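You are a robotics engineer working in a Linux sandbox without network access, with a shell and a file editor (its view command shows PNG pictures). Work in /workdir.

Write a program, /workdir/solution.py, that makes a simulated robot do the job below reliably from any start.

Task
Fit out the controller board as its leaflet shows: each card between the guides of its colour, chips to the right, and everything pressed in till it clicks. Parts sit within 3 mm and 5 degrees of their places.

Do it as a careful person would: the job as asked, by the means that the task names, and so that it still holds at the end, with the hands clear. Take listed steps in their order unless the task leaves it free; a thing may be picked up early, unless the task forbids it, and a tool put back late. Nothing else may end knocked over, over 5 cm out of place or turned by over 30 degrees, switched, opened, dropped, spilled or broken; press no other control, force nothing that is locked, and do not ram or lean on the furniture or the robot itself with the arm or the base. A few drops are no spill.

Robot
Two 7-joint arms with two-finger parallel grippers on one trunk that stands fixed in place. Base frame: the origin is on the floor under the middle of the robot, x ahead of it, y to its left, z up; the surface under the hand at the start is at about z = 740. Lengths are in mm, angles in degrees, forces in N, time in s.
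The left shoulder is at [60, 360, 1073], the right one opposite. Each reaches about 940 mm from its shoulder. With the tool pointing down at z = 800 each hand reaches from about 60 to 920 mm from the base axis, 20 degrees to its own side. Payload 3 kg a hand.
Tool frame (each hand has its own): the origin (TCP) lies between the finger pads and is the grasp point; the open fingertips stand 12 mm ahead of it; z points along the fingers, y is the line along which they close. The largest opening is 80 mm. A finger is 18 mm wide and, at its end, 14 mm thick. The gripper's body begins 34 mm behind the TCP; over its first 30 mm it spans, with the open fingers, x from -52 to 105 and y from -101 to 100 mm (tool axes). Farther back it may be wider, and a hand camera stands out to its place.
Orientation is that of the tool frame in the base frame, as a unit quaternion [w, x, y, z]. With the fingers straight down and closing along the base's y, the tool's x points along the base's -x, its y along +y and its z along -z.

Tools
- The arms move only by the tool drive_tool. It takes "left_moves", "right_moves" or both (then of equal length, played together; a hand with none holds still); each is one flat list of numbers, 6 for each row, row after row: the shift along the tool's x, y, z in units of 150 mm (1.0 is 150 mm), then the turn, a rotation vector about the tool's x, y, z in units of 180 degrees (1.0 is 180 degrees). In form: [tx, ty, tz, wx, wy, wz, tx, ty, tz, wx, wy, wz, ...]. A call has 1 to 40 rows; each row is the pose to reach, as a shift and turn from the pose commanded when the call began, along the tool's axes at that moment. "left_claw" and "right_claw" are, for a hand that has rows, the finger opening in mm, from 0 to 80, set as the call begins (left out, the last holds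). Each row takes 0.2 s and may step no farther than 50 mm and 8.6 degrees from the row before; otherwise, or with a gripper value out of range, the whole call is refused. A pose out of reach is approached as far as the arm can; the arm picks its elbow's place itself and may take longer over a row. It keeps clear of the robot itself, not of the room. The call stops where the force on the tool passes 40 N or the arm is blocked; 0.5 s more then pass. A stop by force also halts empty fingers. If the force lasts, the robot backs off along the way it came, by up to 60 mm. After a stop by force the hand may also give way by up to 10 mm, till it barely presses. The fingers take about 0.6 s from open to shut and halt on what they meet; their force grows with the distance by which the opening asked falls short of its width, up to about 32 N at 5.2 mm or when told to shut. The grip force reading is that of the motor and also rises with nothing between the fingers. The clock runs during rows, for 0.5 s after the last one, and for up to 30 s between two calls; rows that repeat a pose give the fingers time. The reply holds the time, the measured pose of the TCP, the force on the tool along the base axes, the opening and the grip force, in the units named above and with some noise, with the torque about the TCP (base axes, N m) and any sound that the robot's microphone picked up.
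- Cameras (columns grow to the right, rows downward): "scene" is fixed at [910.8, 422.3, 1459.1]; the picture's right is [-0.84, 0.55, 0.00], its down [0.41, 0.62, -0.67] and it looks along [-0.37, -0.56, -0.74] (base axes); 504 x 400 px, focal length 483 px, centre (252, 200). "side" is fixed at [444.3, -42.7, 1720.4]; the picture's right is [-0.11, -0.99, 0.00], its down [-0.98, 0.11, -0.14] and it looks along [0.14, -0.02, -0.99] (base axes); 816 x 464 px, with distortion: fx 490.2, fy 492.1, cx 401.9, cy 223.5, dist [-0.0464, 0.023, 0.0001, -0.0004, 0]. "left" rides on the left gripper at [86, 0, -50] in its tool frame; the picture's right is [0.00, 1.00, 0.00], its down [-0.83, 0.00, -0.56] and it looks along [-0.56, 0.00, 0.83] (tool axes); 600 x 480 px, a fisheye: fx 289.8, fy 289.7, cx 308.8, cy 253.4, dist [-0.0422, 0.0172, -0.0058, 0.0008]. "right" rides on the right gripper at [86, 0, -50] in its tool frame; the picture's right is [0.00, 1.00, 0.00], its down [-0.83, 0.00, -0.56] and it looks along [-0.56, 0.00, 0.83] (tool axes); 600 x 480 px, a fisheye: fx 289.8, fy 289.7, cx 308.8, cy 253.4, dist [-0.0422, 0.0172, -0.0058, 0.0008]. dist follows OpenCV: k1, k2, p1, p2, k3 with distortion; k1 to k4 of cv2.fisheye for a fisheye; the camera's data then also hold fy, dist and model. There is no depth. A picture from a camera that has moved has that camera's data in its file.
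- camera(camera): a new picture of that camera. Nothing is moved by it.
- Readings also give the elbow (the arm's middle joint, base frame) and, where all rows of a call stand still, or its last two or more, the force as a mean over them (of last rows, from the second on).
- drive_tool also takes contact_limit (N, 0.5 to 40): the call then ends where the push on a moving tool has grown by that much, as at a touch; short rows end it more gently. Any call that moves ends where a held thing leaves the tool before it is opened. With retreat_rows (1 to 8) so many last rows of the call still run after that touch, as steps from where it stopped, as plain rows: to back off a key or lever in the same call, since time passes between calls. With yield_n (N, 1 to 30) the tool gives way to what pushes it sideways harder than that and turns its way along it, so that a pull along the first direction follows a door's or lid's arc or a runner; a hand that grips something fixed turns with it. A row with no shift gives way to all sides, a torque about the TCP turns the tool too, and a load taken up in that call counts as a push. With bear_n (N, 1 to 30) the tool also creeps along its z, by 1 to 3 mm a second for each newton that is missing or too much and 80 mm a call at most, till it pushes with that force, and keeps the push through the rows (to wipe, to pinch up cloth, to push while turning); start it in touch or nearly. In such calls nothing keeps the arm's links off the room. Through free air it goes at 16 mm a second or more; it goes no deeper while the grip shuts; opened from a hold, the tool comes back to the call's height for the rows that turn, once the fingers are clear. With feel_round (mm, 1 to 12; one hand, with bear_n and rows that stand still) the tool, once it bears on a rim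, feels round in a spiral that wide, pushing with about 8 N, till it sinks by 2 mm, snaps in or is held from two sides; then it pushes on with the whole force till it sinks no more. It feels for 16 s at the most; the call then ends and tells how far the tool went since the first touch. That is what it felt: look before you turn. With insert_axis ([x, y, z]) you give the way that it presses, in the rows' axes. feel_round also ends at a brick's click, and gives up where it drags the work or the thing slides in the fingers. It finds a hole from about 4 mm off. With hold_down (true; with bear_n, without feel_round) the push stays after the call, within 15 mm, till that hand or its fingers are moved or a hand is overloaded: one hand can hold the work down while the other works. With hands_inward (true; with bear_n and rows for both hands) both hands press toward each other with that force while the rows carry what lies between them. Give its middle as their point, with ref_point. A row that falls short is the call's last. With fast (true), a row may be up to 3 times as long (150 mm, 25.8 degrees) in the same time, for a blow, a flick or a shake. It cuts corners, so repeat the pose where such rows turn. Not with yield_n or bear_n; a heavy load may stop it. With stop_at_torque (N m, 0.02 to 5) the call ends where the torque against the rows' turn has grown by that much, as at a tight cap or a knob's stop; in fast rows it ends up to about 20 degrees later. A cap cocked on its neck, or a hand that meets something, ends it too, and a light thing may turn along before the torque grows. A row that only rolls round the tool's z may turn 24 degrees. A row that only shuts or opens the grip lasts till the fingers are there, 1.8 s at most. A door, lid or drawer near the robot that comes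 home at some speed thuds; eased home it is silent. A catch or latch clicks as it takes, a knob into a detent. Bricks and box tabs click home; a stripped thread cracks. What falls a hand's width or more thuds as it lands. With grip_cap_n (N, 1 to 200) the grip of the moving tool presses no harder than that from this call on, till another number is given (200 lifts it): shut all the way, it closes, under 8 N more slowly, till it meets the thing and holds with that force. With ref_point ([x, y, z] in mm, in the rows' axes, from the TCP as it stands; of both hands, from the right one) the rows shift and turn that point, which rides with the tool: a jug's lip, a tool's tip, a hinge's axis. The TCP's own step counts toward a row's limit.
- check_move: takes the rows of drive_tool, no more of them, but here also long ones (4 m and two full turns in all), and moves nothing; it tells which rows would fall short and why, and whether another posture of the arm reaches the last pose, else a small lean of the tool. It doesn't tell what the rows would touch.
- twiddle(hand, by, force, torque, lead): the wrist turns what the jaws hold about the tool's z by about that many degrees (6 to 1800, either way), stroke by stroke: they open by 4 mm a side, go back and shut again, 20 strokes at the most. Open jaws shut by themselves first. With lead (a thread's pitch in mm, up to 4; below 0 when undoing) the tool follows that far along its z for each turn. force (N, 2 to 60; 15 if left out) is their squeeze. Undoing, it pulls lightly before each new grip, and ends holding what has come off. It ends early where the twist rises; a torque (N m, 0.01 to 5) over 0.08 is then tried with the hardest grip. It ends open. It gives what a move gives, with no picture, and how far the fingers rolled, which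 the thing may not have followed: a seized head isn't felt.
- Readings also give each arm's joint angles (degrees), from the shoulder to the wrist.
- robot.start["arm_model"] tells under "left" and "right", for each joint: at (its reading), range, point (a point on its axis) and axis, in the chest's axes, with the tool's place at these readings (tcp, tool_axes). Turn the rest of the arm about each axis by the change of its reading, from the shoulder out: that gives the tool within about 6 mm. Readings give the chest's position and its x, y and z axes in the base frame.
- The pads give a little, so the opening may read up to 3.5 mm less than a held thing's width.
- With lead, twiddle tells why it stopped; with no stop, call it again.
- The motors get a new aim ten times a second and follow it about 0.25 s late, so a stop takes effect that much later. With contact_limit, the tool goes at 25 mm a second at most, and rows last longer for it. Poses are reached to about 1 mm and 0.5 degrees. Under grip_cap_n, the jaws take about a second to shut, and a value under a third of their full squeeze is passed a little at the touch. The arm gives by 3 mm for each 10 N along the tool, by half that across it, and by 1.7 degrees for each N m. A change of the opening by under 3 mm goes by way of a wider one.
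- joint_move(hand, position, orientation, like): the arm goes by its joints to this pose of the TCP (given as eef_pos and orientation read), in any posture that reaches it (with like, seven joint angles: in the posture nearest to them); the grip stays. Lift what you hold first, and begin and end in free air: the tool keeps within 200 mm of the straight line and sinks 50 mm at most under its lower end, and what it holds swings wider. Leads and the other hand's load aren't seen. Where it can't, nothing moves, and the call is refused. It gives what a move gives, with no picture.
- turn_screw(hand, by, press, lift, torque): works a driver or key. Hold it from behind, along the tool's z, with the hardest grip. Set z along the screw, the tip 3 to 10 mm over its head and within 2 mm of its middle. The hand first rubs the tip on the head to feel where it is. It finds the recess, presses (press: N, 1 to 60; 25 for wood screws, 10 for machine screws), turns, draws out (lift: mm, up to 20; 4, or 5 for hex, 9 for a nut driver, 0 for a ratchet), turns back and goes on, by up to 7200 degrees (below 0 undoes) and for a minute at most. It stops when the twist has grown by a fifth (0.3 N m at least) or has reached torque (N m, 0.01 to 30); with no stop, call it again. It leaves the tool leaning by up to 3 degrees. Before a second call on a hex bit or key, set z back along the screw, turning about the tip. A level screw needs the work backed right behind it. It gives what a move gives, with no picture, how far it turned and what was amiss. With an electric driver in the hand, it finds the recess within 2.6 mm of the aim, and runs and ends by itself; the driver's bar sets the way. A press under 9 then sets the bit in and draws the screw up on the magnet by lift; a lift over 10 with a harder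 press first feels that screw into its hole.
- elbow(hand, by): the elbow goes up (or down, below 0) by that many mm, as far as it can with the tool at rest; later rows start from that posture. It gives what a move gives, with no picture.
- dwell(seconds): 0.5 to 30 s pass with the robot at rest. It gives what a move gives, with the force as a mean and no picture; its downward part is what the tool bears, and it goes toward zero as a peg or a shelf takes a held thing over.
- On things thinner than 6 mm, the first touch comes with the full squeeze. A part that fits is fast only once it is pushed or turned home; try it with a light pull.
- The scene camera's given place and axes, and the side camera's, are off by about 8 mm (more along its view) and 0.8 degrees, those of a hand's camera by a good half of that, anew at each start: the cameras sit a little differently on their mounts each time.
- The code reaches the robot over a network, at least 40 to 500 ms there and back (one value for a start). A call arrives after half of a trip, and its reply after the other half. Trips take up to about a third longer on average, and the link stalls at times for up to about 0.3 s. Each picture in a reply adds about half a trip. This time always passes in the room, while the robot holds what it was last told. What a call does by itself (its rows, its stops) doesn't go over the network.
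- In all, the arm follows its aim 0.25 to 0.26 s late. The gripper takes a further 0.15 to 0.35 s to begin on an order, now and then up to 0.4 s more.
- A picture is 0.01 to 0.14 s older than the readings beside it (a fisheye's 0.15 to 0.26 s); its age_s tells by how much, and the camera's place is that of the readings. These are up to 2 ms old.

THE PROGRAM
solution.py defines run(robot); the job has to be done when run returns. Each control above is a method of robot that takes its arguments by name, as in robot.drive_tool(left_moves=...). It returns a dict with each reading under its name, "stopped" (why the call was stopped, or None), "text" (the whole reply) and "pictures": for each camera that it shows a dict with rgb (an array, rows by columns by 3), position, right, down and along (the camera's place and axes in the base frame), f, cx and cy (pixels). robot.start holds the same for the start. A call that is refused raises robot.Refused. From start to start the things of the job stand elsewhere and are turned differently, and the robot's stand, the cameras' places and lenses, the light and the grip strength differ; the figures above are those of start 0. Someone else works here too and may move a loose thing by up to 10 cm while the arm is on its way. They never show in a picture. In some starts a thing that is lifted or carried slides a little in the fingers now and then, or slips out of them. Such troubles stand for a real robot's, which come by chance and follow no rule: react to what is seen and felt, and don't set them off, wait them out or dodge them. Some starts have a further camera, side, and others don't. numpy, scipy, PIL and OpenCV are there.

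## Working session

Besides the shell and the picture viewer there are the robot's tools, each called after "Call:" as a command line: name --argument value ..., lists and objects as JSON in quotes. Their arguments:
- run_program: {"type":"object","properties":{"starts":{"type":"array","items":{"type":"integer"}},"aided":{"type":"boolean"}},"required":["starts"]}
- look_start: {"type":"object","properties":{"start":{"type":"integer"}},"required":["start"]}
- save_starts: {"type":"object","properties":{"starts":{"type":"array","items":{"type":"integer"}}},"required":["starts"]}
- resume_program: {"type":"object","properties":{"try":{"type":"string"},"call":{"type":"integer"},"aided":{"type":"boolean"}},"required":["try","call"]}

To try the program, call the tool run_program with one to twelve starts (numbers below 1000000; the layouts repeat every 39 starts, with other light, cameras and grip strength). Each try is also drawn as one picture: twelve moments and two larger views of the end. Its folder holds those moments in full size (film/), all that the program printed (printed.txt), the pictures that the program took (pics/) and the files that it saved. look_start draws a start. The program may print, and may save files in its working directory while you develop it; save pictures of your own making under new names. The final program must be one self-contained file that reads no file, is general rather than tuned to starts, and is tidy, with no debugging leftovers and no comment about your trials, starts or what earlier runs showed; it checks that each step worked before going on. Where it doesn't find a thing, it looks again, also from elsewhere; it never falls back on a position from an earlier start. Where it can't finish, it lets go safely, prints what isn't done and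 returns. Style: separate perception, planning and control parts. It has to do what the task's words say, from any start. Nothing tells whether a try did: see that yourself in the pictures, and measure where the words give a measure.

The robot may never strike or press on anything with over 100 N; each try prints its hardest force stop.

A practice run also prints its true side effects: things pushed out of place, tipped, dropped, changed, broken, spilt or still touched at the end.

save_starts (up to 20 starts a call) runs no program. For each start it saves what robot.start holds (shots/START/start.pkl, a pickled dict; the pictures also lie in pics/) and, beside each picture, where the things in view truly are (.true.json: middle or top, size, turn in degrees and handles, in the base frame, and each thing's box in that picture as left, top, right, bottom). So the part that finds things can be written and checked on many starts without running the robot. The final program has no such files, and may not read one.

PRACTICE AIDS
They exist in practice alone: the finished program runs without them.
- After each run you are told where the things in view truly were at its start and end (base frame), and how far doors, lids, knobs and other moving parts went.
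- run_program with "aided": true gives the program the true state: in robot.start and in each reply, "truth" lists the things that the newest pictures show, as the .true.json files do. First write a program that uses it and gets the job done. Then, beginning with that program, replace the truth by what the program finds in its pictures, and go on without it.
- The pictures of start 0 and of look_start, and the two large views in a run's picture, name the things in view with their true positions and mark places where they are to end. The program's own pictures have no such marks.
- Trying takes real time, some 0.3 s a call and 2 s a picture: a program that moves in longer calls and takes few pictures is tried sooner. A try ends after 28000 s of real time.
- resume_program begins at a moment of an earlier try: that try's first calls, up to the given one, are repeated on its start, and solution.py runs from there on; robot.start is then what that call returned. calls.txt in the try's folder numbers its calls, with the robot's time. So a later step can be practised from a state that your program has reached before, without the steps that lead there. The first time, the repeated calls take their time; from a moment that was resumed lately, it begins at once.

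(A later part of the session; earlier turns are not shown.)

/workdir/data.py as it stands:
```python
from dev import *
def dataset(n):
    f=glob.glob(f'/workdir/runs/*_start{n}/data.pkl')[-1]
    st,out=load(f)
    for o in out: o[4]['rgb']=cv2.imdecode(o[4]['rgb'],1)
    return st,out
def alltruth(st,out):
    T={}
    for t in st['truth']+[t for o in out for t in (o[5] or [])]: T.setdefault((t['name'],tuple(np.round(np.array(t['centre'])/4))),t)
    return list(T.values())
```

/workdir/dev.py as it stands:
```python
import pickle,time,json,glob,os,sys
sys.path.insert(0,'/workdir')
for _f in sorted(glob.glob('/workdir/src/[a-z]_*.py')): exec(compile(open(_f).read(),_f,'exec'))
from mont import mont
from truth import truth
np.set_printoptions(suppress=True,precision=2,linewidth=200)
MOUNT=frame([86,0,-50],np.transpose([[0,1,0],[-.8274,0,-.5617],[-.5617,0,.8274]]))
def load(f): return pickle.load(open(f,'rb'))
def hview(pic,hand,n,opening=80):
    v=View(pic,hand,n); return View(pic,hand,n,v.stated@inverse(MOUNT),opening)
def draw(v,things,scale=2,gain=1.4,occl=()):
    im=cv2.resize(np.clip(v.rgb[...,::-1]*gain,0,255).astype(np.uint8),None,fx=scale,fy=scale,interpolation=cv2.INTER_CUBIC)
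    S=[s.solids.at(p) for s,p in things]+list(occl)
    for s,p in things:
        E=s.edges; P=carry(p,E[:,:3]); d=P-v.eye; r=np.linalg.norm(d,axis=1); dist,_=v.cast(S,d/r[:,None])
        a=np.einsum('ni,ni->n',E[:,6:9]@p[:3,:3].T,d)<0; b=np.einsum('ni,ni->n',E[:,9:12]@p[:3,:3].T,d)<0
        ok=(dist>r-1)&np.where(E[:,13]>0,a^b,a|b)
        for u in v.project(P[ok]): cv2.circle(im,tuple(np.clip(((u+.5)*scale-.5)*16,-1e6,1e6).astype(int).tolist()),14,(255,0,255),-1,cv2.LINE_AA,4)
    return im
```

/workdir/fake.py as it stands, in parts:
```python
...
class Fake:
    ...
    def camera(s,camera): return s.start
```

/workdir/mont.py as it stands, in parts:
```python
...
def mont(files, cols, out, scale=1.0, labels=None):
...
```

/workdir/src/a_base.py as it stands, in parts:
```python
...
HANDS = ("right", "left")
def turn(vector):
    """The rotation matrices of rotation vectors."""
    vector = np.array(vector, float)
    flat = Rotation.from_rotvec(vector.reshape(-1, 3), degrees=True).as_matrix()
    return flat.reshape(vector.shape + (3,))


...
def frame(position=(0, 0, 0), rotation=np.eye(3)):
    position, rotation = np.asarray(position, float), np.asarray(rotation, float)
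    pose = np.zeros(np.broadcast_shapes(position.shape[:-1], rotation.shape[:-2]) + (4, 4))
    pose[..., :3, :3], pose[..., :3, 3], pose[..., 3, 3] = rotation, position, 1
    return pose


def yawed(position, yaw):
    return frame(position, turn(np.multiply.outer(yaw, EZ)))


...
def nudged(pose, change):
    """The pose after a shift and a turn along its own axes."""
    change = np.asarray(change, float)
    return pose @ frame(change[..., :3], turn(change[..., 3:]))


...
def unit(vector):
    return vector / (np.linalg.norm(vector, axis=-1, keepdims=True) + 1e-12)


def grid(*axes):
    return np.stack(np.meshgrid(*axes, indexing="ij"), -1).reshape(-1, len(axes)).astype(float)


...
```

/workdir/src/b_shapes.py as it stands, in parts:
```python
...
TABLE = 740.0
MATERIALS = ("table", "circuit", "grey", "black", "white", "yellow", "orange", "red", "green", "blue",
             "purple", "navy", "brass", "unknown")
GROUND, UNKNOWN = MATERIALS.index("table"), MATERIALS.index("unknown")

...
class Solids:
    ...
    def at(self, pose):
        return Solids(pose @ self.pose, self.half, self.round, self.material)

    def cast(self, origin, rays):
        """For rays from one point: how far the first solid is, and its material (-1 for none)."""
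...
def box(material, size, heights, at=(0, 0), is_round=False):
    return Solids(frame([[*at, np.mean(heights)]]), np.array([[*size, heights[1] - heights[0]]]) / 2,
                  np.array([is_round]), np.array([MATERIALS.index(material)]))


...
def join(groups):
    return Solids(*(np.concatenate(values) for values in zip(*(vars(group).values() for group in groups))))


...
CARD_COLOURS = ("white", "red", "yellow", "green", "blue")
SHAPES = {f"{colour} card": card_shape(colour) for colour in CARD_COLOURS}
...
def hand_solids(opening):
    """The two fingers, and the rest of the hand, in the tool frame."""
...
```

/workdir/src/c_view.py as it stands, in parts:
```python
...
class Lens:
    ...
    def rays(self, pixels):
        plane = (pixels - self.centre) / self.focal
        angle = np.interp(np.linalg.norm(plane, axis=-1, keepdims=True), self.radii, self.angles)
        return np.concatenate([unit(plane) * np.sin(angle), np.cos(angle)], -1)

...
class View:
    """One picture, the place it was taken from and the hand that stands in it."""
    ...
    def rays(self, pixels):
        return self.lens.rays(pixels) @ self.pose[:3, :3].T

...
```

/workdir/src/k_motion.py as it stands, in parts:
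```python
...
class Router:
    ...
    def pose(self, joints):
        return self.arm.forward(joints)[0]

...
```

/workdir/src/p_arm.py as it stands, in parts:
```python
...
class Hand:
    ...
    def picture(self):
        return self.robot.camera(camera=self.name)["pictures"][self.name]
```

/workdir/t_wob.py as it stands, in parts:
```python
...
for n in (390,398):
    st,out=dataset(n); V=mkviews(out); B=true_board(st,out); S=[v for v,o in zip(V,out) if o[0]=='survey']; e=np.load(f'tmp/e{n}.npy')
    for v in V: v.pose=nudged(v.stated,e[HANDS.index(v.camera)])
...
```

```bash
cd /workdir; cat >> data.py <<'EOF'
KIND={'relay':'relay','blade fuse':'fuse','green loop plug':'green plug','orange loop plug':'orange plug','capacitor':'capacitor','memory cell':'memory cell','card stand':'stand','parts block':'block'}
KIND.update({f'{c} circuit card':f'{c} card' for c in CARD_COLOURS})
def truth_things(T):
    out=[]
    for t in T:
        k=KIND.get(t['name']); c=np.array(t['centre']); yaw=t['yaw']
        if k is None: continue
        s=SHAPES[k]
        if 'card' in k:
            P=yawed(c,yaw+90)@frame((0,0,0),turn([3 if k!='white card' else 3,0,0]))@frame((0,0 if k=='white card' else 1.6,-42))
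        elif k=='fuse':
            P=yawed(c,yaw+90)@frame((0,0,0),turn([t['tilt'],0,0]))@frame((0,0,-15))
        elif k=='relay' and t['tilt']>45: continue
        else: P=yawed([*c[:2],TABLE],yaw+(90 if k in('relay','stand','block') else 0))
        out.append((k,P))
    return out
def true_board(st,out):
    b=[t for t in alltruth(st,out) if t['name']=='parts block'][0]['centre']
    return frame([b[0]+145,round((b[1]+108.5)/10)*10,TABLE])
def mkviews(out): return [View(o[4],o[1],k,o[2],o[3]) for k,o in enumerate(out)]
EOF
cat > t_col.py <<'EOF'
from data import *
S={}
for n in (390,391,393,394,398,407,411,418):
    st,out=dataset(n); V=mkviews(out); B=true_board(st,out); e=np.load(f'tmp/e{n}.npy')
    TT=[('board',B)]+truth_things(alltruth(st,out)); solids=[SHAPES[k].solids.at(p) for k,p in TT]
    solids+=[box('unknown',(2,2000),(0,297)).at(frame(B[:3,3]+[92,0,0],turn([0,27,0])))]
    for v in V:
        v.pose=nudged(v.stated,e[HANDS.index(v.camera)])
        px=grid(np.arange(0,600,2),np.arange(0,480,2)); r=v.rays(px); d,m=v.cast(solids,r); P=v.eye+r*d[:,None]
        ok=(np.linalg.norm((px-v.lens.centre)/v.lens.focal,axis=1)<.97)&(P[:,0]>B[0,3]-400)&(P[:,0]<B[0,3]+250)&(abs(P[:,1]-B[1,3]+70)<430)
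        m[~ok]=UNKNOWN; M=m.reshape(300,240).astype(np.uint8); k=np.ones((3,3),np.uint8)
        inner=(cv2.erode(M,k)==cv2.dilate(M,k)).ravel()
        c=v.rgb[px[:,1].astype(int),px[:,0].astype(int)].astype(float)
        tab=np.median(c[m==0],0)
        if n in(390,391): print(v.camera,tab,end=';')
        for i in range(UNKNOWN): 
            x=c[inner&(m==i)]
            if len(x)>1500: x=x[np.random.choice(len(x),1500)]
            S.setdefault((n,v.camera,i),[]).append(np.c_[x,np.tile(tab,(len(x),1))])
    if n==398: cv2.imwrite('v/a.png',np.hstack([draw(V[k],[(SHAPES[k],p) for k,p in TT],1.6) for k in (2,10)]))
S={k:np.vstack(v) for k,v in S.items()}
pickle.dump(S,open('tmp/col.pkl','wb'))
for i,name in enumerate(MATERIALS[:-1]):
    print('\n',name)
    for (n,c,j),x in S.items():
        if j==i and len(x)>20 and (c=='right' or name in('red','blue')):
            l=np.log((x[:,:3]+8)/(x[:,3:]+8)); f=np.c_[l.mean(1),l[:,0]-l[:,1],l[:,2]-l[:,1]]
            print(n,c[0],len(x),np.median(f,0),(np.percentile(f,84,0)-np.percentile(f,16,0))/2,end=' | ')
EOF
python t_col.py
```

```text
left [ 99. 122. 119.];left [ 90. 111. 108.];left [ 83. 102. 100.];left [ 90. 108. 107.];left [ 86. 106. 103.];left [ 91. 112. 109.];left [106. 130. 127.];left [ 84. 104. 101.];left [ 88. 109. 106.];right [ 84. 102.  97.];right [ 88. 107. 102.];right [81. 98. 93.];right [77. 93. 88.];right [80. 98. 93.];right [74. 90. 85.];right [72. 88. 84.];right [ 84. 102.  98.];right [ 86. 105. 100.];right [75. 92. 87.];right [81. 99. 94.];right [79. 97. 92.];right [ 86. 104. 100.];right [ 85. 103.  98.];left [78. 96. 90.];left [ 82. 101.  94.];left [63. 78. 72.];left [66. 80. 75.];left [77. 95. 89.];left [81. 99. 93.];left [74. 90. 85.];left [75. 93. 87.];right [73. 80. 70.];right [75. 82. 72.];right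 [64. 70. 61.];right [68. 74. 65.];right [68. 75. 65.];right [74. 81. 71.];right [63. 69. 61.];right [71. 79. 69.];right [72. 80. 70.];right [70. 77. 67.];right [67. 74. 65.];right [68. 75. 65.];right [69. 77. 67.];right [69. 77. 67.];right [73. 80. 70.];
 table
390 r 21000 [0. 0. 0.] [0.11 0.01 0.01] | 391 r 22500 [0. 0. 0.] [0.08 0.01 0.01] | 393 r 21000 [0. 0. 0.] [0.11 0.01 0.01] | 394 r 19500 [0. 0. 0.] [0.08 0.01 0.01] | 398 r 22500 [0. 0. 0.] [0.1  0.01 0.01] | 407 r 19500 [0. 0. 0.] [0.1  0.01 0.01] | 411 r 21000 [0. 0. 0.] [0.1  0.01 0.01] | 418 r 21000 [0. 0. 0.] [0.11 0.01 0.01] | 
 circuit
390 r 17526 [-0.63 -0.19 -0.1 ] [0.27 0.12 0.07] | 391 r 18950 [-0.65 -0.2  -0.12] [0.34 0.15 0.09] | 393 r 16088 [-0.64 -0.18 -0.1 ] [0.28 0.14 0.08] | 394 r 13394 [-0.73 -0.21 -0.12] [0.32 0.16 0.09] | 398 r 19964 [-0.64 -0.2  -0.11] [0.28 0.15 0.08] | 407 r 14417 [-0.65 -0.18 -0.09] [0.31 0.13 0.09] | 411 r 17416 [-0.67 -0.23 -0.12] [0.25 0.13 0.08] | 418 r 17414 [-0.66 -0.2  -0.11] [0.26 0.14 0.08] | 
 grey
390 r 6686 [-0.48  0.1   0.11] [0.23 0.02 0.02] | 391 r 6977 [-0.5  0.1  0.1] [0.26 0.02 0.02] | 393 r 7235 [-0.5  0.1  0.1] [0.29 0.02 0.02] | 394 r 4042 [-0.47  0.09  0.11] [0.31 0.02 0.02] | 398 r 7667 [-0.46  0.1   0.1 ] [0.26 0.02 0.02] | 407 r 4561 [-0.51  0.1   0.11] [0.24 0.02 0.02] | 411 r 7248 [-0.54  0.1   0.11] [0.28 0.02 0.02] | 418 r 7101 [-0.47  0.1   0.11] [0.26 0.02 0.02] | 
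 black
390 r 13572 [-1.21  0.1   0.09] [0.46 0.06 0.06] | 391 r 12138 [-1.17  0.11  0.08] [0.47 0.05 0.06] | 393 r 13422 [-1.28  0.1   0.09] [0.49 0.06 0.06] | 394 r 12670 [-1.26  0.1   0.09] [0.49 0.05 0.05] | 398 r 16193 [-1.07  0.1   0.08] [0.48 0.05 0.06] | 407 r 11284 [-1.21  0.12  0.09] [0.43 0.05 0.05] | 411 r 14205 [-1.24  0.11  0.09] [0.47 0.06 0.06] | 418 r 14401 [-1.26  0.1   0.09] [0.48 0.06 0.06] | 
 white
390 r 17187 [0.29 0.15 0.03] [0.2  0.02 0.01] | 391 r 18829 [0.29 0.14 0.03] [0.21 0.02 0.02] | 393 r 14999 [0.28 0.15 0.03] [0.24 0.02 0.02] | 394 r 17313 [0.27 0.15 0.03] [0.21 0.02 0.02] | 398 r 20813 [0.27 0.14 0.03] [0.21 0.02 0.03] | 407 r 16343 [0.25 0.15 0.04] [0.2  0.02 0.02] | 411 r 19452 [0.32 0.15 0.03] [0.16 0.02 0.02] | 418 r 19043 [0.28 0.15 0.03] [0.22 0.02 0.02] | 
 yellow
390 r 3532 [-0.08  0.32 -0.94] [0.09 0.01 0.09] | 391 r 3203 [-0.11  0.32 -1.02] [0.13 0.01 0.1 ] | 393 r 2555 [-0.12  0.32 -1.02] [0.07 0.01 0.1 ] | 394 r 1739 [-0.09  0.32 -1.04] [0.09 0.01 0.08] | 398 r 3053 [-0.14  0.31 -0.98] [0.27 0.02 0.18] | 407 r 2136 [-0.14  0.33 -1.01] [0.12 0.01 0.12] | 411 r 3560 [-0.14  0.32 -0.97] [0.14 0.02 0.16] | 418 r 1814 [-0.14  0.32 -0.91] [0.4  0.05 0.35] | 
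 orange
390 r 1674 [-0.4   0.71 -0.58] [0.2  0.04 0.11] | 391 r 1441 [-0.45  0.7  -0.59] [0.24 0.05 0.12] | 393 r 1651 [-0.45  0.7  -0.61] [0.23 0.06 0.13] | 394 r 1043 [-0.53  0.69 -0.56] [0.26 0.06 0.13] | 398 r 1577 [-0.57  0.67 -0.53] [0.34 0.07 0.14] | 407 r 1228 [-0.51  0.71 -0.6 ] [0.27 0.05 0.13] | 411 r 1427 [-0.51  0.7  -0.57] [0.24 0.05 0.12] | 418 r 1078 [-0.58  0.71 -0.58] [0.31 0.05 0.14] | 
 red
390 l 2406 [-0.52  1.08  0.05] [0.3  0.28 0.04] | 390 r 785 [-0.68  1.02  0.05] [0.4  0.27 0.03] | 391 l 2023 [-0.44  1.01  0.06] [0.46 0.38 0.04] | 391 r 1336 [-0.45  1.07  0.04] [0.36 0.32 0.03] | 393 l 2162 [-0.54  1.04  0.03] [0.34 0.31 0.04] | 393 r 720 [-0.73  1.03  0.04] [0.27 0.15 0.03] | 394 l 2695 [-0.5   1.01  0.05] [0.39 0.33 0.04] | 394 r 896 [-0.7   1.05  0.04] [0.29 0.24 0.04] | 398 l 1662 [-0.47  1.    0.05] [0.37 0.34 0.04] | 398 r 282 [-0.78  1.04  0.01] [0.2  0.13 0.04] | 407 l 1723 [-0.47  1.05  0.05] [0.36 0.35 0.04] | 407 r 687 [-0.63  0.98  0.03] [0.25 0.22 0.03] | 411 l 2371 [-0.43  0.97  0.05] [0.37 0.36 0.03] | 411 r 3179 [-0.37  1.06  0.06] [0.32 0.36 0.02] | 418 l 1906 [-0.53  1.03  0.05] [0.39 0.34 0.04] | 418 r 848 [-0.73  1.05  0.04] [0.23 0.09 0.03] | 
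 green
390 r 3276 [-0.65 -0.41 -0.28] [0.26 0.09 0.06] | 391 r 3120 [-0.71 -0.41 -0.31] [0.36 0.14 0.1 ] | 393 r 1897 [-0.69 -0.42 -0.29] [0.3  0.09 0.07] | 394 r 1292 [-0.7  -0.45 -0.33] [0.39 0.16 0.09] | 398 r 2338 [-0.64 -0.41 -0.28] [0.24 0.1  0.06] | 407 r 2167 [-0.58 -0.44 -0.3 ] [0.29 0.09 0.06] | 411 r 3596 [-0.52 -0.47 -0.35] [0.33 0.12 0.07] | 418 r 3062 [-0.67 -0.44 -0.3 ] [0.29 0.07 0.05] | 
 blue
390 l 2403 [-0.39 -0.22  0.56] [0.4  0.2  0.18] | 390 r 376 [-0.61 -0.33  0.58] [0.3  0.11 0.06] | 391 l 2084 [-0.35 -0.21  0.55] [0.45 0.21 0.18] | 391 r 352 [-0.61 -0.37  0.59] [0.31 0.11 0.05] | 393 l 2497 [-0.41 -0.2   0.53] [0.42 0.2  0.18] | 393 r 413 [-0.66 -0.31  0.58] [0.28 0.11 0.07] | 394 l 2398 [-0.43 -0.21  0.54] [0.43 0.18 0.16] | 394 r 610 [-0.65 -0.29  0.57] [0.26 0.13 0.09] | 398 l 1390 [-0.41 -0.23  0.55] [0.4  0.21 0.16] | 398 r 548 [-0.62 -0.29  0.57] [0.31 0.12 0.08] | 407 l 1760 [-0.41 -0.24  0.57] [0.48 0.18 0.16] | 407 r 314 [-0.57 -0.29  0.59] [0.34 0.11 0.06] | 411 l 2036 [-0.44 -0.24  0.55] [0.46 0.2  0.17] | 411 r 662 [-0.53 -0.42  0.62] [0.22 0.1  0.05] | 418 l 1671 [-0.47 -0.25  0.57] [0.51 0.22 0.17] | 418 r 371 [-0.66 -0.34  0.59] [0.3  0.09 0.06] | 
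 purple
390 r 656 [-0.67  0.44  0.65] [0.19 0.09 0.12] | 391 r 922 [-0.58  0.46  0.65] [0.25 0.11 0.13] | 393 r 989 [-0.43  0.48  0.67] [0.19 0.13 0.18] | 394 r 623 [-0.54  0.48  0.69] [0.22 0.07 0.08] | 398 r 782 [-0.48  0.46  0.67] [0.17 0.13 0.15] | 407 r 930 [-0.5   0.46  0.66] [0.24 0.12 0.14] | 411 r 748 [-0.66  0.47  0.68] [0.23 0.08 0.09] | 418 r 871 [-0.64  0.49  0.69] [0.22 0.09 0.11] | 
 navy
390 r 930 [-1.02 -0.09  0.37] [0.16 0.04 0.09] | 391 r 1953 [-0.96 -0.06  0.36] [0.19 0.05 0.09] | 393 r 1636 [-0.94 -0.08  0.36] [0.19 0.04 0.09] | 394 r 2076 [-0.89 -0.1   0.42] [0.2  0.04 0.1 ] | 398 r 3443 [-0.84 -0.1   0.43] [0.17 0.04 0.11] | 407 r 612 [-1.04 -0.07  0.34] [0.2  0.05 0.09] | 411 r 1887 [-0.89 -0.1   0.45] [0.26 0.07 0.1 ] | 418 r 2742 [-0.9  -0.1   0.45] [0.17 0.04 0.11] | 
 brass
390 r 1466 [-0.58  0.24 -0.37] [0.33 0.01 0.04] | 391 r 1312 [-0.56  0.23 -0.39] [0.32 0.02 0.05] | 393 r 1929 [-0.61  0.23 -0.38] [0.34 0.02 0.04] | 394 r 1104 [-0.51  0.23 -0.37] [0.33 0.01 0.04] | 398 r 2308 [-0.56  0.24 -0.38] [0.35 0.02 0.05] | 407 r 943 [-0.54  0.24 -0.37] [0.33 0.02 0.05] | 411 r 1460 [-0.52  0.23 -0.37] [0.31 0.01 0.04] | 418 r 1977 [-0.51  0.24 -0.38] [0.33 0.02 0.04] | 
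```

View /workdir/v/a.png

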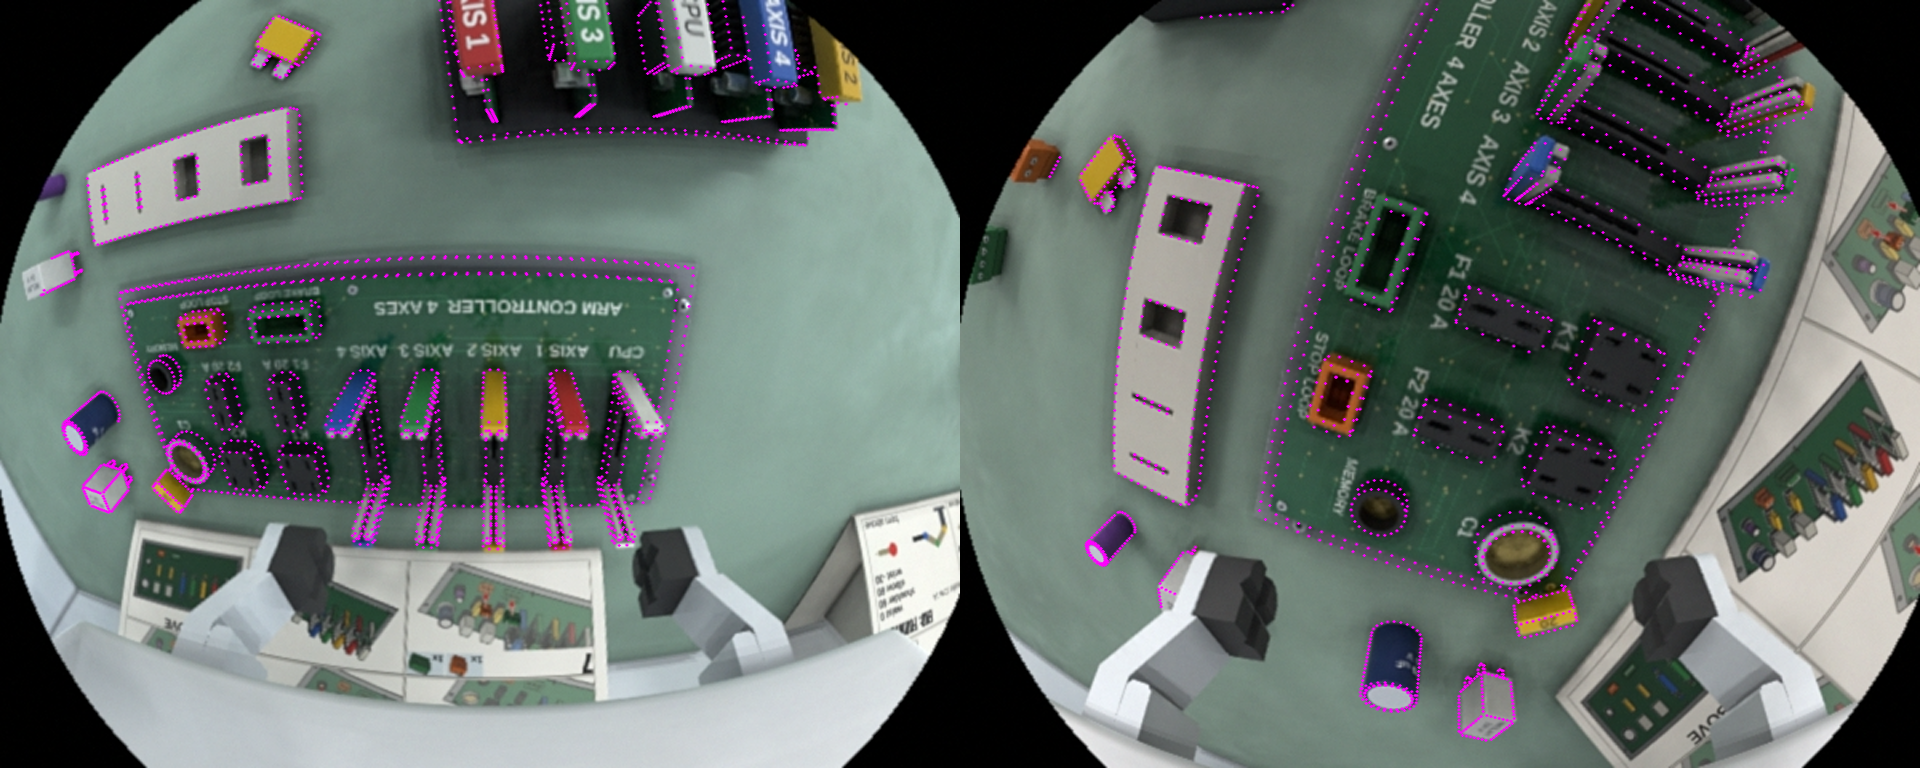

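```bash
cd /workdir; cat > t_col2.py <<'EOF'
from data import *
from scipy.optimize import minimize
S=load('tmp/col.pkl')
def dens(x,c,t,dark,bright):
    n=np.linalg.norm(c); s=np.maximum(x@c/n,0); r2=(x**2).sum(1)-s**2; v=.02**2+(t*s)**2
    z=np.log((s+.05)/(n+.05)); z=z/np.where(z<0,dark,bright)
    return (1+r2/(4*v))**-3/v*(1+z*z/4)**-2.5/((dark+bright)*(s+.05))*.12
for i,name in enumerate(MATERIALS[:-1]):
    X=np.vstack([x[np.random.choice(len(x),500)] for (n,c,j),x in S.items() if j==i and len(x)>300]); X=X[:,:3]/X[:,3:]
    f=lambda p:-np.log(dens(X,p[:3],*np.exp(p[3:]))+.1).mean()
    r=minimize(f,np.r_[np.median(X,0),np.log([.04,.3,.2])],method='Powell'); print(name,r.x[:3],np.exp(r.x[3:]).round(3).tolist(),round(r.fun,2))
EOF
python t_col2.py
```

```text
table [1.06 1.06 1.06] [0.0, 0.157, 0.06] -5.61
circuit [0.45 0.6  0.52] [0.021, 0.406, 0.121] -3.27
grey [0.59 0.53 0.59] [0.0, 0.303, 0.236] -5.4
black [0.21 0.19 0.21] [0.0, 0.54, 0.417] -5.42
white [1.62 1.39 1.44] [0.0, 0.304, 0.043] -3.87
yellow [1.69 1.19 0.39] [0.016, 0.278, 0.036] -2.56
orange [1.5  0.69 0.33] [0.016, 0.356, 0.064] -2.94
red [1.25 0.37 0.38] [0.019, 0.23, 0.091] -2.13
green [0.49 0.84 0.58] [0.018, 0.372, 0.085] -2.94
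blue [0.37 0.56 1.08] [0.027, 0.337, 0.114] -2.28
purple [0.59 0.33 0.75] [0.005, 0.227, 0.176] -3.93
navy [0.25 0.29 0.48] [0.015, 0.202, 0.159] -4.57
brass [0.72 0.56 0.36] [0.0, 0.294, 0.293] -4.49
```

```bash
cd /workdir; python - <<'EOF'
import re
s=open('src/b_shapes.py').read()
s=s.replace('''MATERIALS = ("table", "circuit", "grey", "black", "white", "yellow", "orange", "red", "green", "blue",
             "purple", "navy", "brass", "unknown")
''','''
# Each material's red, green and blue as multiples of the table's, and how much darker and brighter it may look.
COLOURS = {
    "table": (1.04, 1.04, 1.04, 0.30, 0.15), "circuit": (0.44, 0.60, 0.52, 0.50, 0.20),
    "grey": (0.59, 0.53, 0.59, 0.30, 0.20), "black": (0.22, 0.20, 0.22, 0.60, 0.40),
    "white": (1.52, 1.34, 1.42, 0.35, 0.25), "yellow": (1.69, 1.19, 0.39, 0.45, 0.20),
    "orange": (1.50, 0.69, 0.33, 0.45, 0.20), "red": (1.25, 0.37, 0.38, 0.45, 0.20),
    "green": (0.49, 0.84, 0.58, 0.45, 0.20), "blue": (0.37, 0.56, 1.08, 0.35, 0.20),
    "purple": (0.59, 0.33, 0.75, 0.40, 0.25), "navy": (0.25, 0.29, 0.48, 0.35, 0.20),
    "brass": (0.72, 0.56, 0.36, 0.40, 0.35),
}
MATERIALS = (*COLOURS, "unknown")
''')
open('src/b_shapes.py','w').write(s)
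EOF
cat > src/c_view.py <<'EOF'
# ======================================================================================
# Perception
# ======================================================================================

LEVELS, BRIGHTEST = 80, 3.2


def material_chances():
    """For each colour code, the chance that a pixel of that colour shows each material."""
    colour = (grid(*[np.arange(LEVELS)] * 3).astype(np.float32) + 0.5) ** 2 / LEVELS ** 2 * BRIGHTEST
    densities = []
    for *usual, darker, brighter in COLOURS.values():
        level = colour @ unit(np.float32(usual))
        variance = 0.02 ** 2 + ((0.012 + 0.06 * np.std(usual) / np.mean(usual)) * level) ** 2
        hue = ((colour ** 2).sum(1) - level ** 2) / variance
        shade = np.log((level + 0.05) / (np.linalg.norm(usual) + 0.05))
        shade /= np.where(shade < 0, darker, brighter)
        scale = variance * (darker + brighter) * (level + 0.05)
        densities.append(np.float32((1 + hue / 4) ** -3 * (1 + shade ** 2 / 4) ** -2.5 / scale))
    densities = np.transpose(densities + [np.full(len(colour), 0.3, np.float32)])
    return np.ascontiguousarray(densities / densities.sum(1, keepdims=True))


CHANCES = material_chances()


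class Lens:
    """Directions to pixels and back, for a fisheye or a pinhole camera."""

    def __init__(self, picture):
        self.size = np.array(picture["rgb"].shape[1::-1])
        self.focal = np.array([picture["f"], picture.get("fy", picture["f"])])
        self.centre = np.array([picture["cx"], picture["cy"]])
        k = list(picture.get("dist", [0] * 5))
        fisheye = picture.get("model") == "fisheye"
        self.angles = np.linspace(0, 1.04 if fisheye else 0.85, 500)
        plain = self.angles if fisheye else np.tan(self.angles)
        self.radii = plain * np.polyval((k if fisheye else k[:2])[::-1] + [1], plain ** 2)

    def project(self, points):
        """Pixels of points in the camera's frame; those out of the field of view land far outside."""
        aside = np.hypot(points[..., 0], points[..., 1]) + 1e-9
        radius = np.interp(np.arctan2(aside, points[..., 2]), self.angles, self.radii, right=50)
        return self.centre + self.focal * points[..., :2] * (radius / aside)[..., None]

    def rays(self, pixels):
        plane = (pixels - self.centre) / self.focal
        angle = np.interp(np.linalg.norm(plane, axis=-1, keepdims=True), self.radii, self.angles)
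        return np.concatenate([unit(plane) * np.sin(angle), np.cos(angle)], -1)

    def shows(self, pixels, border=2):
        inside = (pixels >= border) & (pixels <= self.size - 1 - border)
        plane = (pixels - self.centre) / self.focal
        return inside[..., 0] & inside[..., 1] & (np.hypot(plane[..., 0], plane[..., 1]) < self.radii[-1])


class View:
    """One picture, the place it was taken from and the hand that stands in it."""

    def __init__(self, picture, camera, tool=None, opening=0.0, table_colour=None):
        self.camera, self.lens = camera, Lens(picture)
        left, _, right = np.linalg.svd(np.transpose([picture["right"], picture["down"], picture["along"]]))
        self.pose = self.stated = frame(picture["position"], left @ right)
        self.hand = [] if tool is None else [hand_solids(opening - 1)[0].at(tool),
                                             box("unknown", (44, 204), (-55, -32)).at(tool)]
        self.rgb = np.ascontiguousarray(picture["rgb"], np.float32)
        self.table_colour = self.commonest_colour() if table_colour is None else table_colour
        self.rgb /= self.table_colour
        self.codes = self.encode(cv2.GaussianBlur(self.rgb, (0, 0), 0.6))
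        self.depth = self.backdrop = None

    @property
    def eye(self):
        return self.pose[:3, 3]

    def project(self, points):
        return self.lens.project((points - self.eye) @ self.pose[:3, :3])

    def rays(self, pixels):
        return self.lens.rays(pixels) @ self.pose[:3, :3].T

    def colours(self, pixels):
        rows = pixels.reshape(len(pixels), -1, 2).astype(np.float32)
        found = cv2.remap(self.rgb, rows, None, cv2.INTER_CUBIC, borderMode=cv2.BORDER_REPLICATE)
        return found.reshape(pixels.shape[:-1] + (3,))

    def commonest_colour(self):
        """The colour of the bare table."""
        pixels = self.project(grid(np.arange(300, 800, 10), np.arange(-450, 400, 10), [TABLE]))
        logs = np.log(self.colours(pixels[self.lens.shows(pixels)]).clip(0) + 1)
        hues = logs - logs.mean(1, keepdims=True)
        alike = np.linalg.norm(hues[::20, None] - hues, axis=-1) < 0.025
        return np.exp(np.median(logs[alike[alike.sum(1).argmax()]], 0)) - 1

    @staticmethod
    def encode(colours):
        levels = (np.sqrt(np.clip(colours / BRIGHTEST, 0, 0.999)) * LEVELS).astype(np.int32)
        return (levels[..., 0] * LEVELS + levels[..., 1]) * LEVELS + levels[..., 2]

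    def cast(self, solids, rays):
        """What lies first along each ray, the table included: its distance and material."""
        ground = (TABLE - self.eye[2]) / np.minimum(rays[:, 2], -1e-6)
        if not solids + self.hand:
            return ground, np.full(len(rays), GROUND)
        distance, material = join(solids + self.hand).cast(self.eye, rays)
        return np.minimum(distance, ground), np.where(distance < ground, material, GROUND)

    def paint(self, solids, anew=False):
        """Add solids to the backdrop: what is known to stand in the picture, at every second pixel."""
        pixels = grid(*(np.arange(0, size, 2) for size in self.lens.size))
        distance, material = self.cast(solids, self.rays(pixels))
        if not anew:
            material = np.where(distance < self.depth, material, self.backdrop)
            distance = np.minimum(distance, self.depth)
        self.depth, self.backdrop = distance.astype(np.float32), material.astype(np.int8)

    def read(self, points):
        """Each point's colour code, and the backdrop's material there: unknown where the point is hidden."""
        pixels = self.project(points)
        x, y = (np.clip(pixels[..., k] + 0.5, 0, self.lens.size[k] - 1).astype(np.int32) for k in (0, 1))
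        cells = x // 2 * ((self.lens.size[1] + 1) // 2) + y // 2
        seen = self.lens.shows(pixels) & (((points - self.eye) ** 2).sum(-1) < (self.depth[cells] + 6) ** 2)
        return self.codes[y, x], np.where(seen, self.backdrop[cells], UNKNOWN)
EOF
cat > t_tone.py <<'EOF'
from data import *
PAL=np.array([(120,150,130),(0,70,30),(110,110,130),(0,0,0),(255,255,255),(255,220,0),(255,120,0),(255,0,0),(0,230,0),(0,90,255),(170,0,255),(0,0,130),(160,130,50),(255,0,200)],np.float32)
def tone(v): return (CHANCES[v.codes]@PAL)[...,::-1].astype(np.uint8)
if __name__=='__main__':
    ims=[]
    for n,ks in ((391,(2,13,17)),(390,(2,11,17)),(418,(2,8,15))):
        st,out=dataset(n); ref={h:View(st['pictures'][h],h).table_colour for h in HANDS}
        for k in ks: o=out[k]; ims.append(tone(View(o[4],o[1],table_colour=ref[o[1]])))
    mont(ims,3,'v/a.png')
    for i in range(39):
        st=load(f'shots/{i}/start.pkl'); print(i,[View(p,c).table_colour.round().astype(int).tolist() for c,p in st['pictures'].items()])
EOF
python t_tone.py
```

```text
0 [[105, 130, 118], [84, 104, 96], [89, 104, 89], [68, 80, 71]]
1 [[99, 125, 120], [83, 104, 99], [78, 95, 89], [96, 116, 109]]
2 [[100, 118, 117], [83, 96, 91], [85, 101, 95], [100, 121, 118]]
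3 [[101, 121, 112], [99, 125, 121], [89, 112, 107], [89, 105, 98]]
4 [[104, 120, 109], [84, 97, 88], [79, 93, 84], [87, 101, 92]]
5 [[93, 111, 101], [86, 110, 104], [76, 95, 90], [86, 105, 97]]
6 [[115, 135, 131], [77, 92, 89], [74, 95, 94], [88, 105, 100]]
7 [[96, 117, 115], [66, 82, 80], [81, 93, 87], [85, 104, 101]]
8 [[122, 144, 137], [110, 124, 114], [94, 114, 110], [97, 123, 119]]
9 [[84, 98, 89], [79, 90, 79], [76, 93, 84], [73, 86, 76]]
10 [[88, 103, 95], [80, 97, 91], [94, 112, 104], [72, 87, 82]]
11 [[93, 112, 103], [78, 88, 80], [68, 83, 76], [62, 77, 71]]
12 [[115, 132, 114], [72, 82, 73], [104, 119, 103], [89, 102, 89]]
13 [[86, 101, 92], [85, 94, 83], [85, 99, 89], [89, 104, 94]]
14 [[82, 96, 89], [70, 81, 75], [77, 88, 83], [89, 103, 96]]
15 [[88, 104, 96], [85, 95, 85], [79, 95, 90], [93, 115, 113]]
16 [[85, 105, 98], [79, 96, 88], [91, 106, 96], [78, 94, 86]]
17 [[105, 120, 104], [81, 98, 89], [77, 88, 76], [82, 95, 82]]
18 [[86, 102, 91], [80, 96, 87], [88, 107, 98], [96, 113, 98]]
19 [[70, 88, 88], [71, 88, 87], [72, 93, 93], [81, 104, 104]]
20 [[96, 110, 102], [86, 99, 91], [99, 117, 109], [102, 123, 117]]
21 [[105, 127, 120], [69, 84, 79], [85, 100, 92], [86, 102, 94]]
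22 [[95, 116, 113], [88, 107, 107], [69, 86, 85], [79, 99, 99]]
23 [[81, 93, 82], [78, 92, 83], [80, 95, 86], [91, 104, 93]]
24 [[112, 129, 119], [94, 113, 104], [96, 111, 99], [99, 116, 107]]
25 [[93, 105, 92], [86, 95, 83], [75, 86, 77], [83, 95, 84]]
26 [[125, 148, 137], [110, 129, 117], [96, 115, 103], [106, 125, 113]]
27 [[87, 103, 96], [78, 89, 83], [90, 110, 106], [98, 115, 108]]
28 [[116, 134, 121], [93, 109, 97], [99, 117, 105], [92, 110, 100]]
29 [[114, 135, 125], [81, 98, 92], [97, 112, 102], [91, 108, 98]]
30 [[86, 102, 100], [80, 95, 89], [77, 93, 90], [79, 93, 89]]
31 [[95, 112, 102], [84, 100, 97], [94, 112, 102], [86, 101, 92]]
32 [[84, 101, 93], [75, 90, 84], [92, 106, 97], [99, 122, 115]]
33 [[125, 145, 134], [87, 109, 105], [93, 109, 99], [94, 113, 105]]
34 [[114, 135, 125], [86, 106, 97], [114, 139, 130], [92, 113, 105]]
35 [[87, 107, 106], [77, 97, 97], [78, 97, 99], [96, 120, 122]]
36 [[131, 152, 140], [94, 110, 99], [86, 102, 93], [85, 100, 93]]
37 [[101, 118, 102], [104, 126, 112], [100, 119, 105], [111, 134, 116]]
38 [[92, 111, 102], [75, 88, 80], [120, 137, 125], [81, 93, 86]]
```

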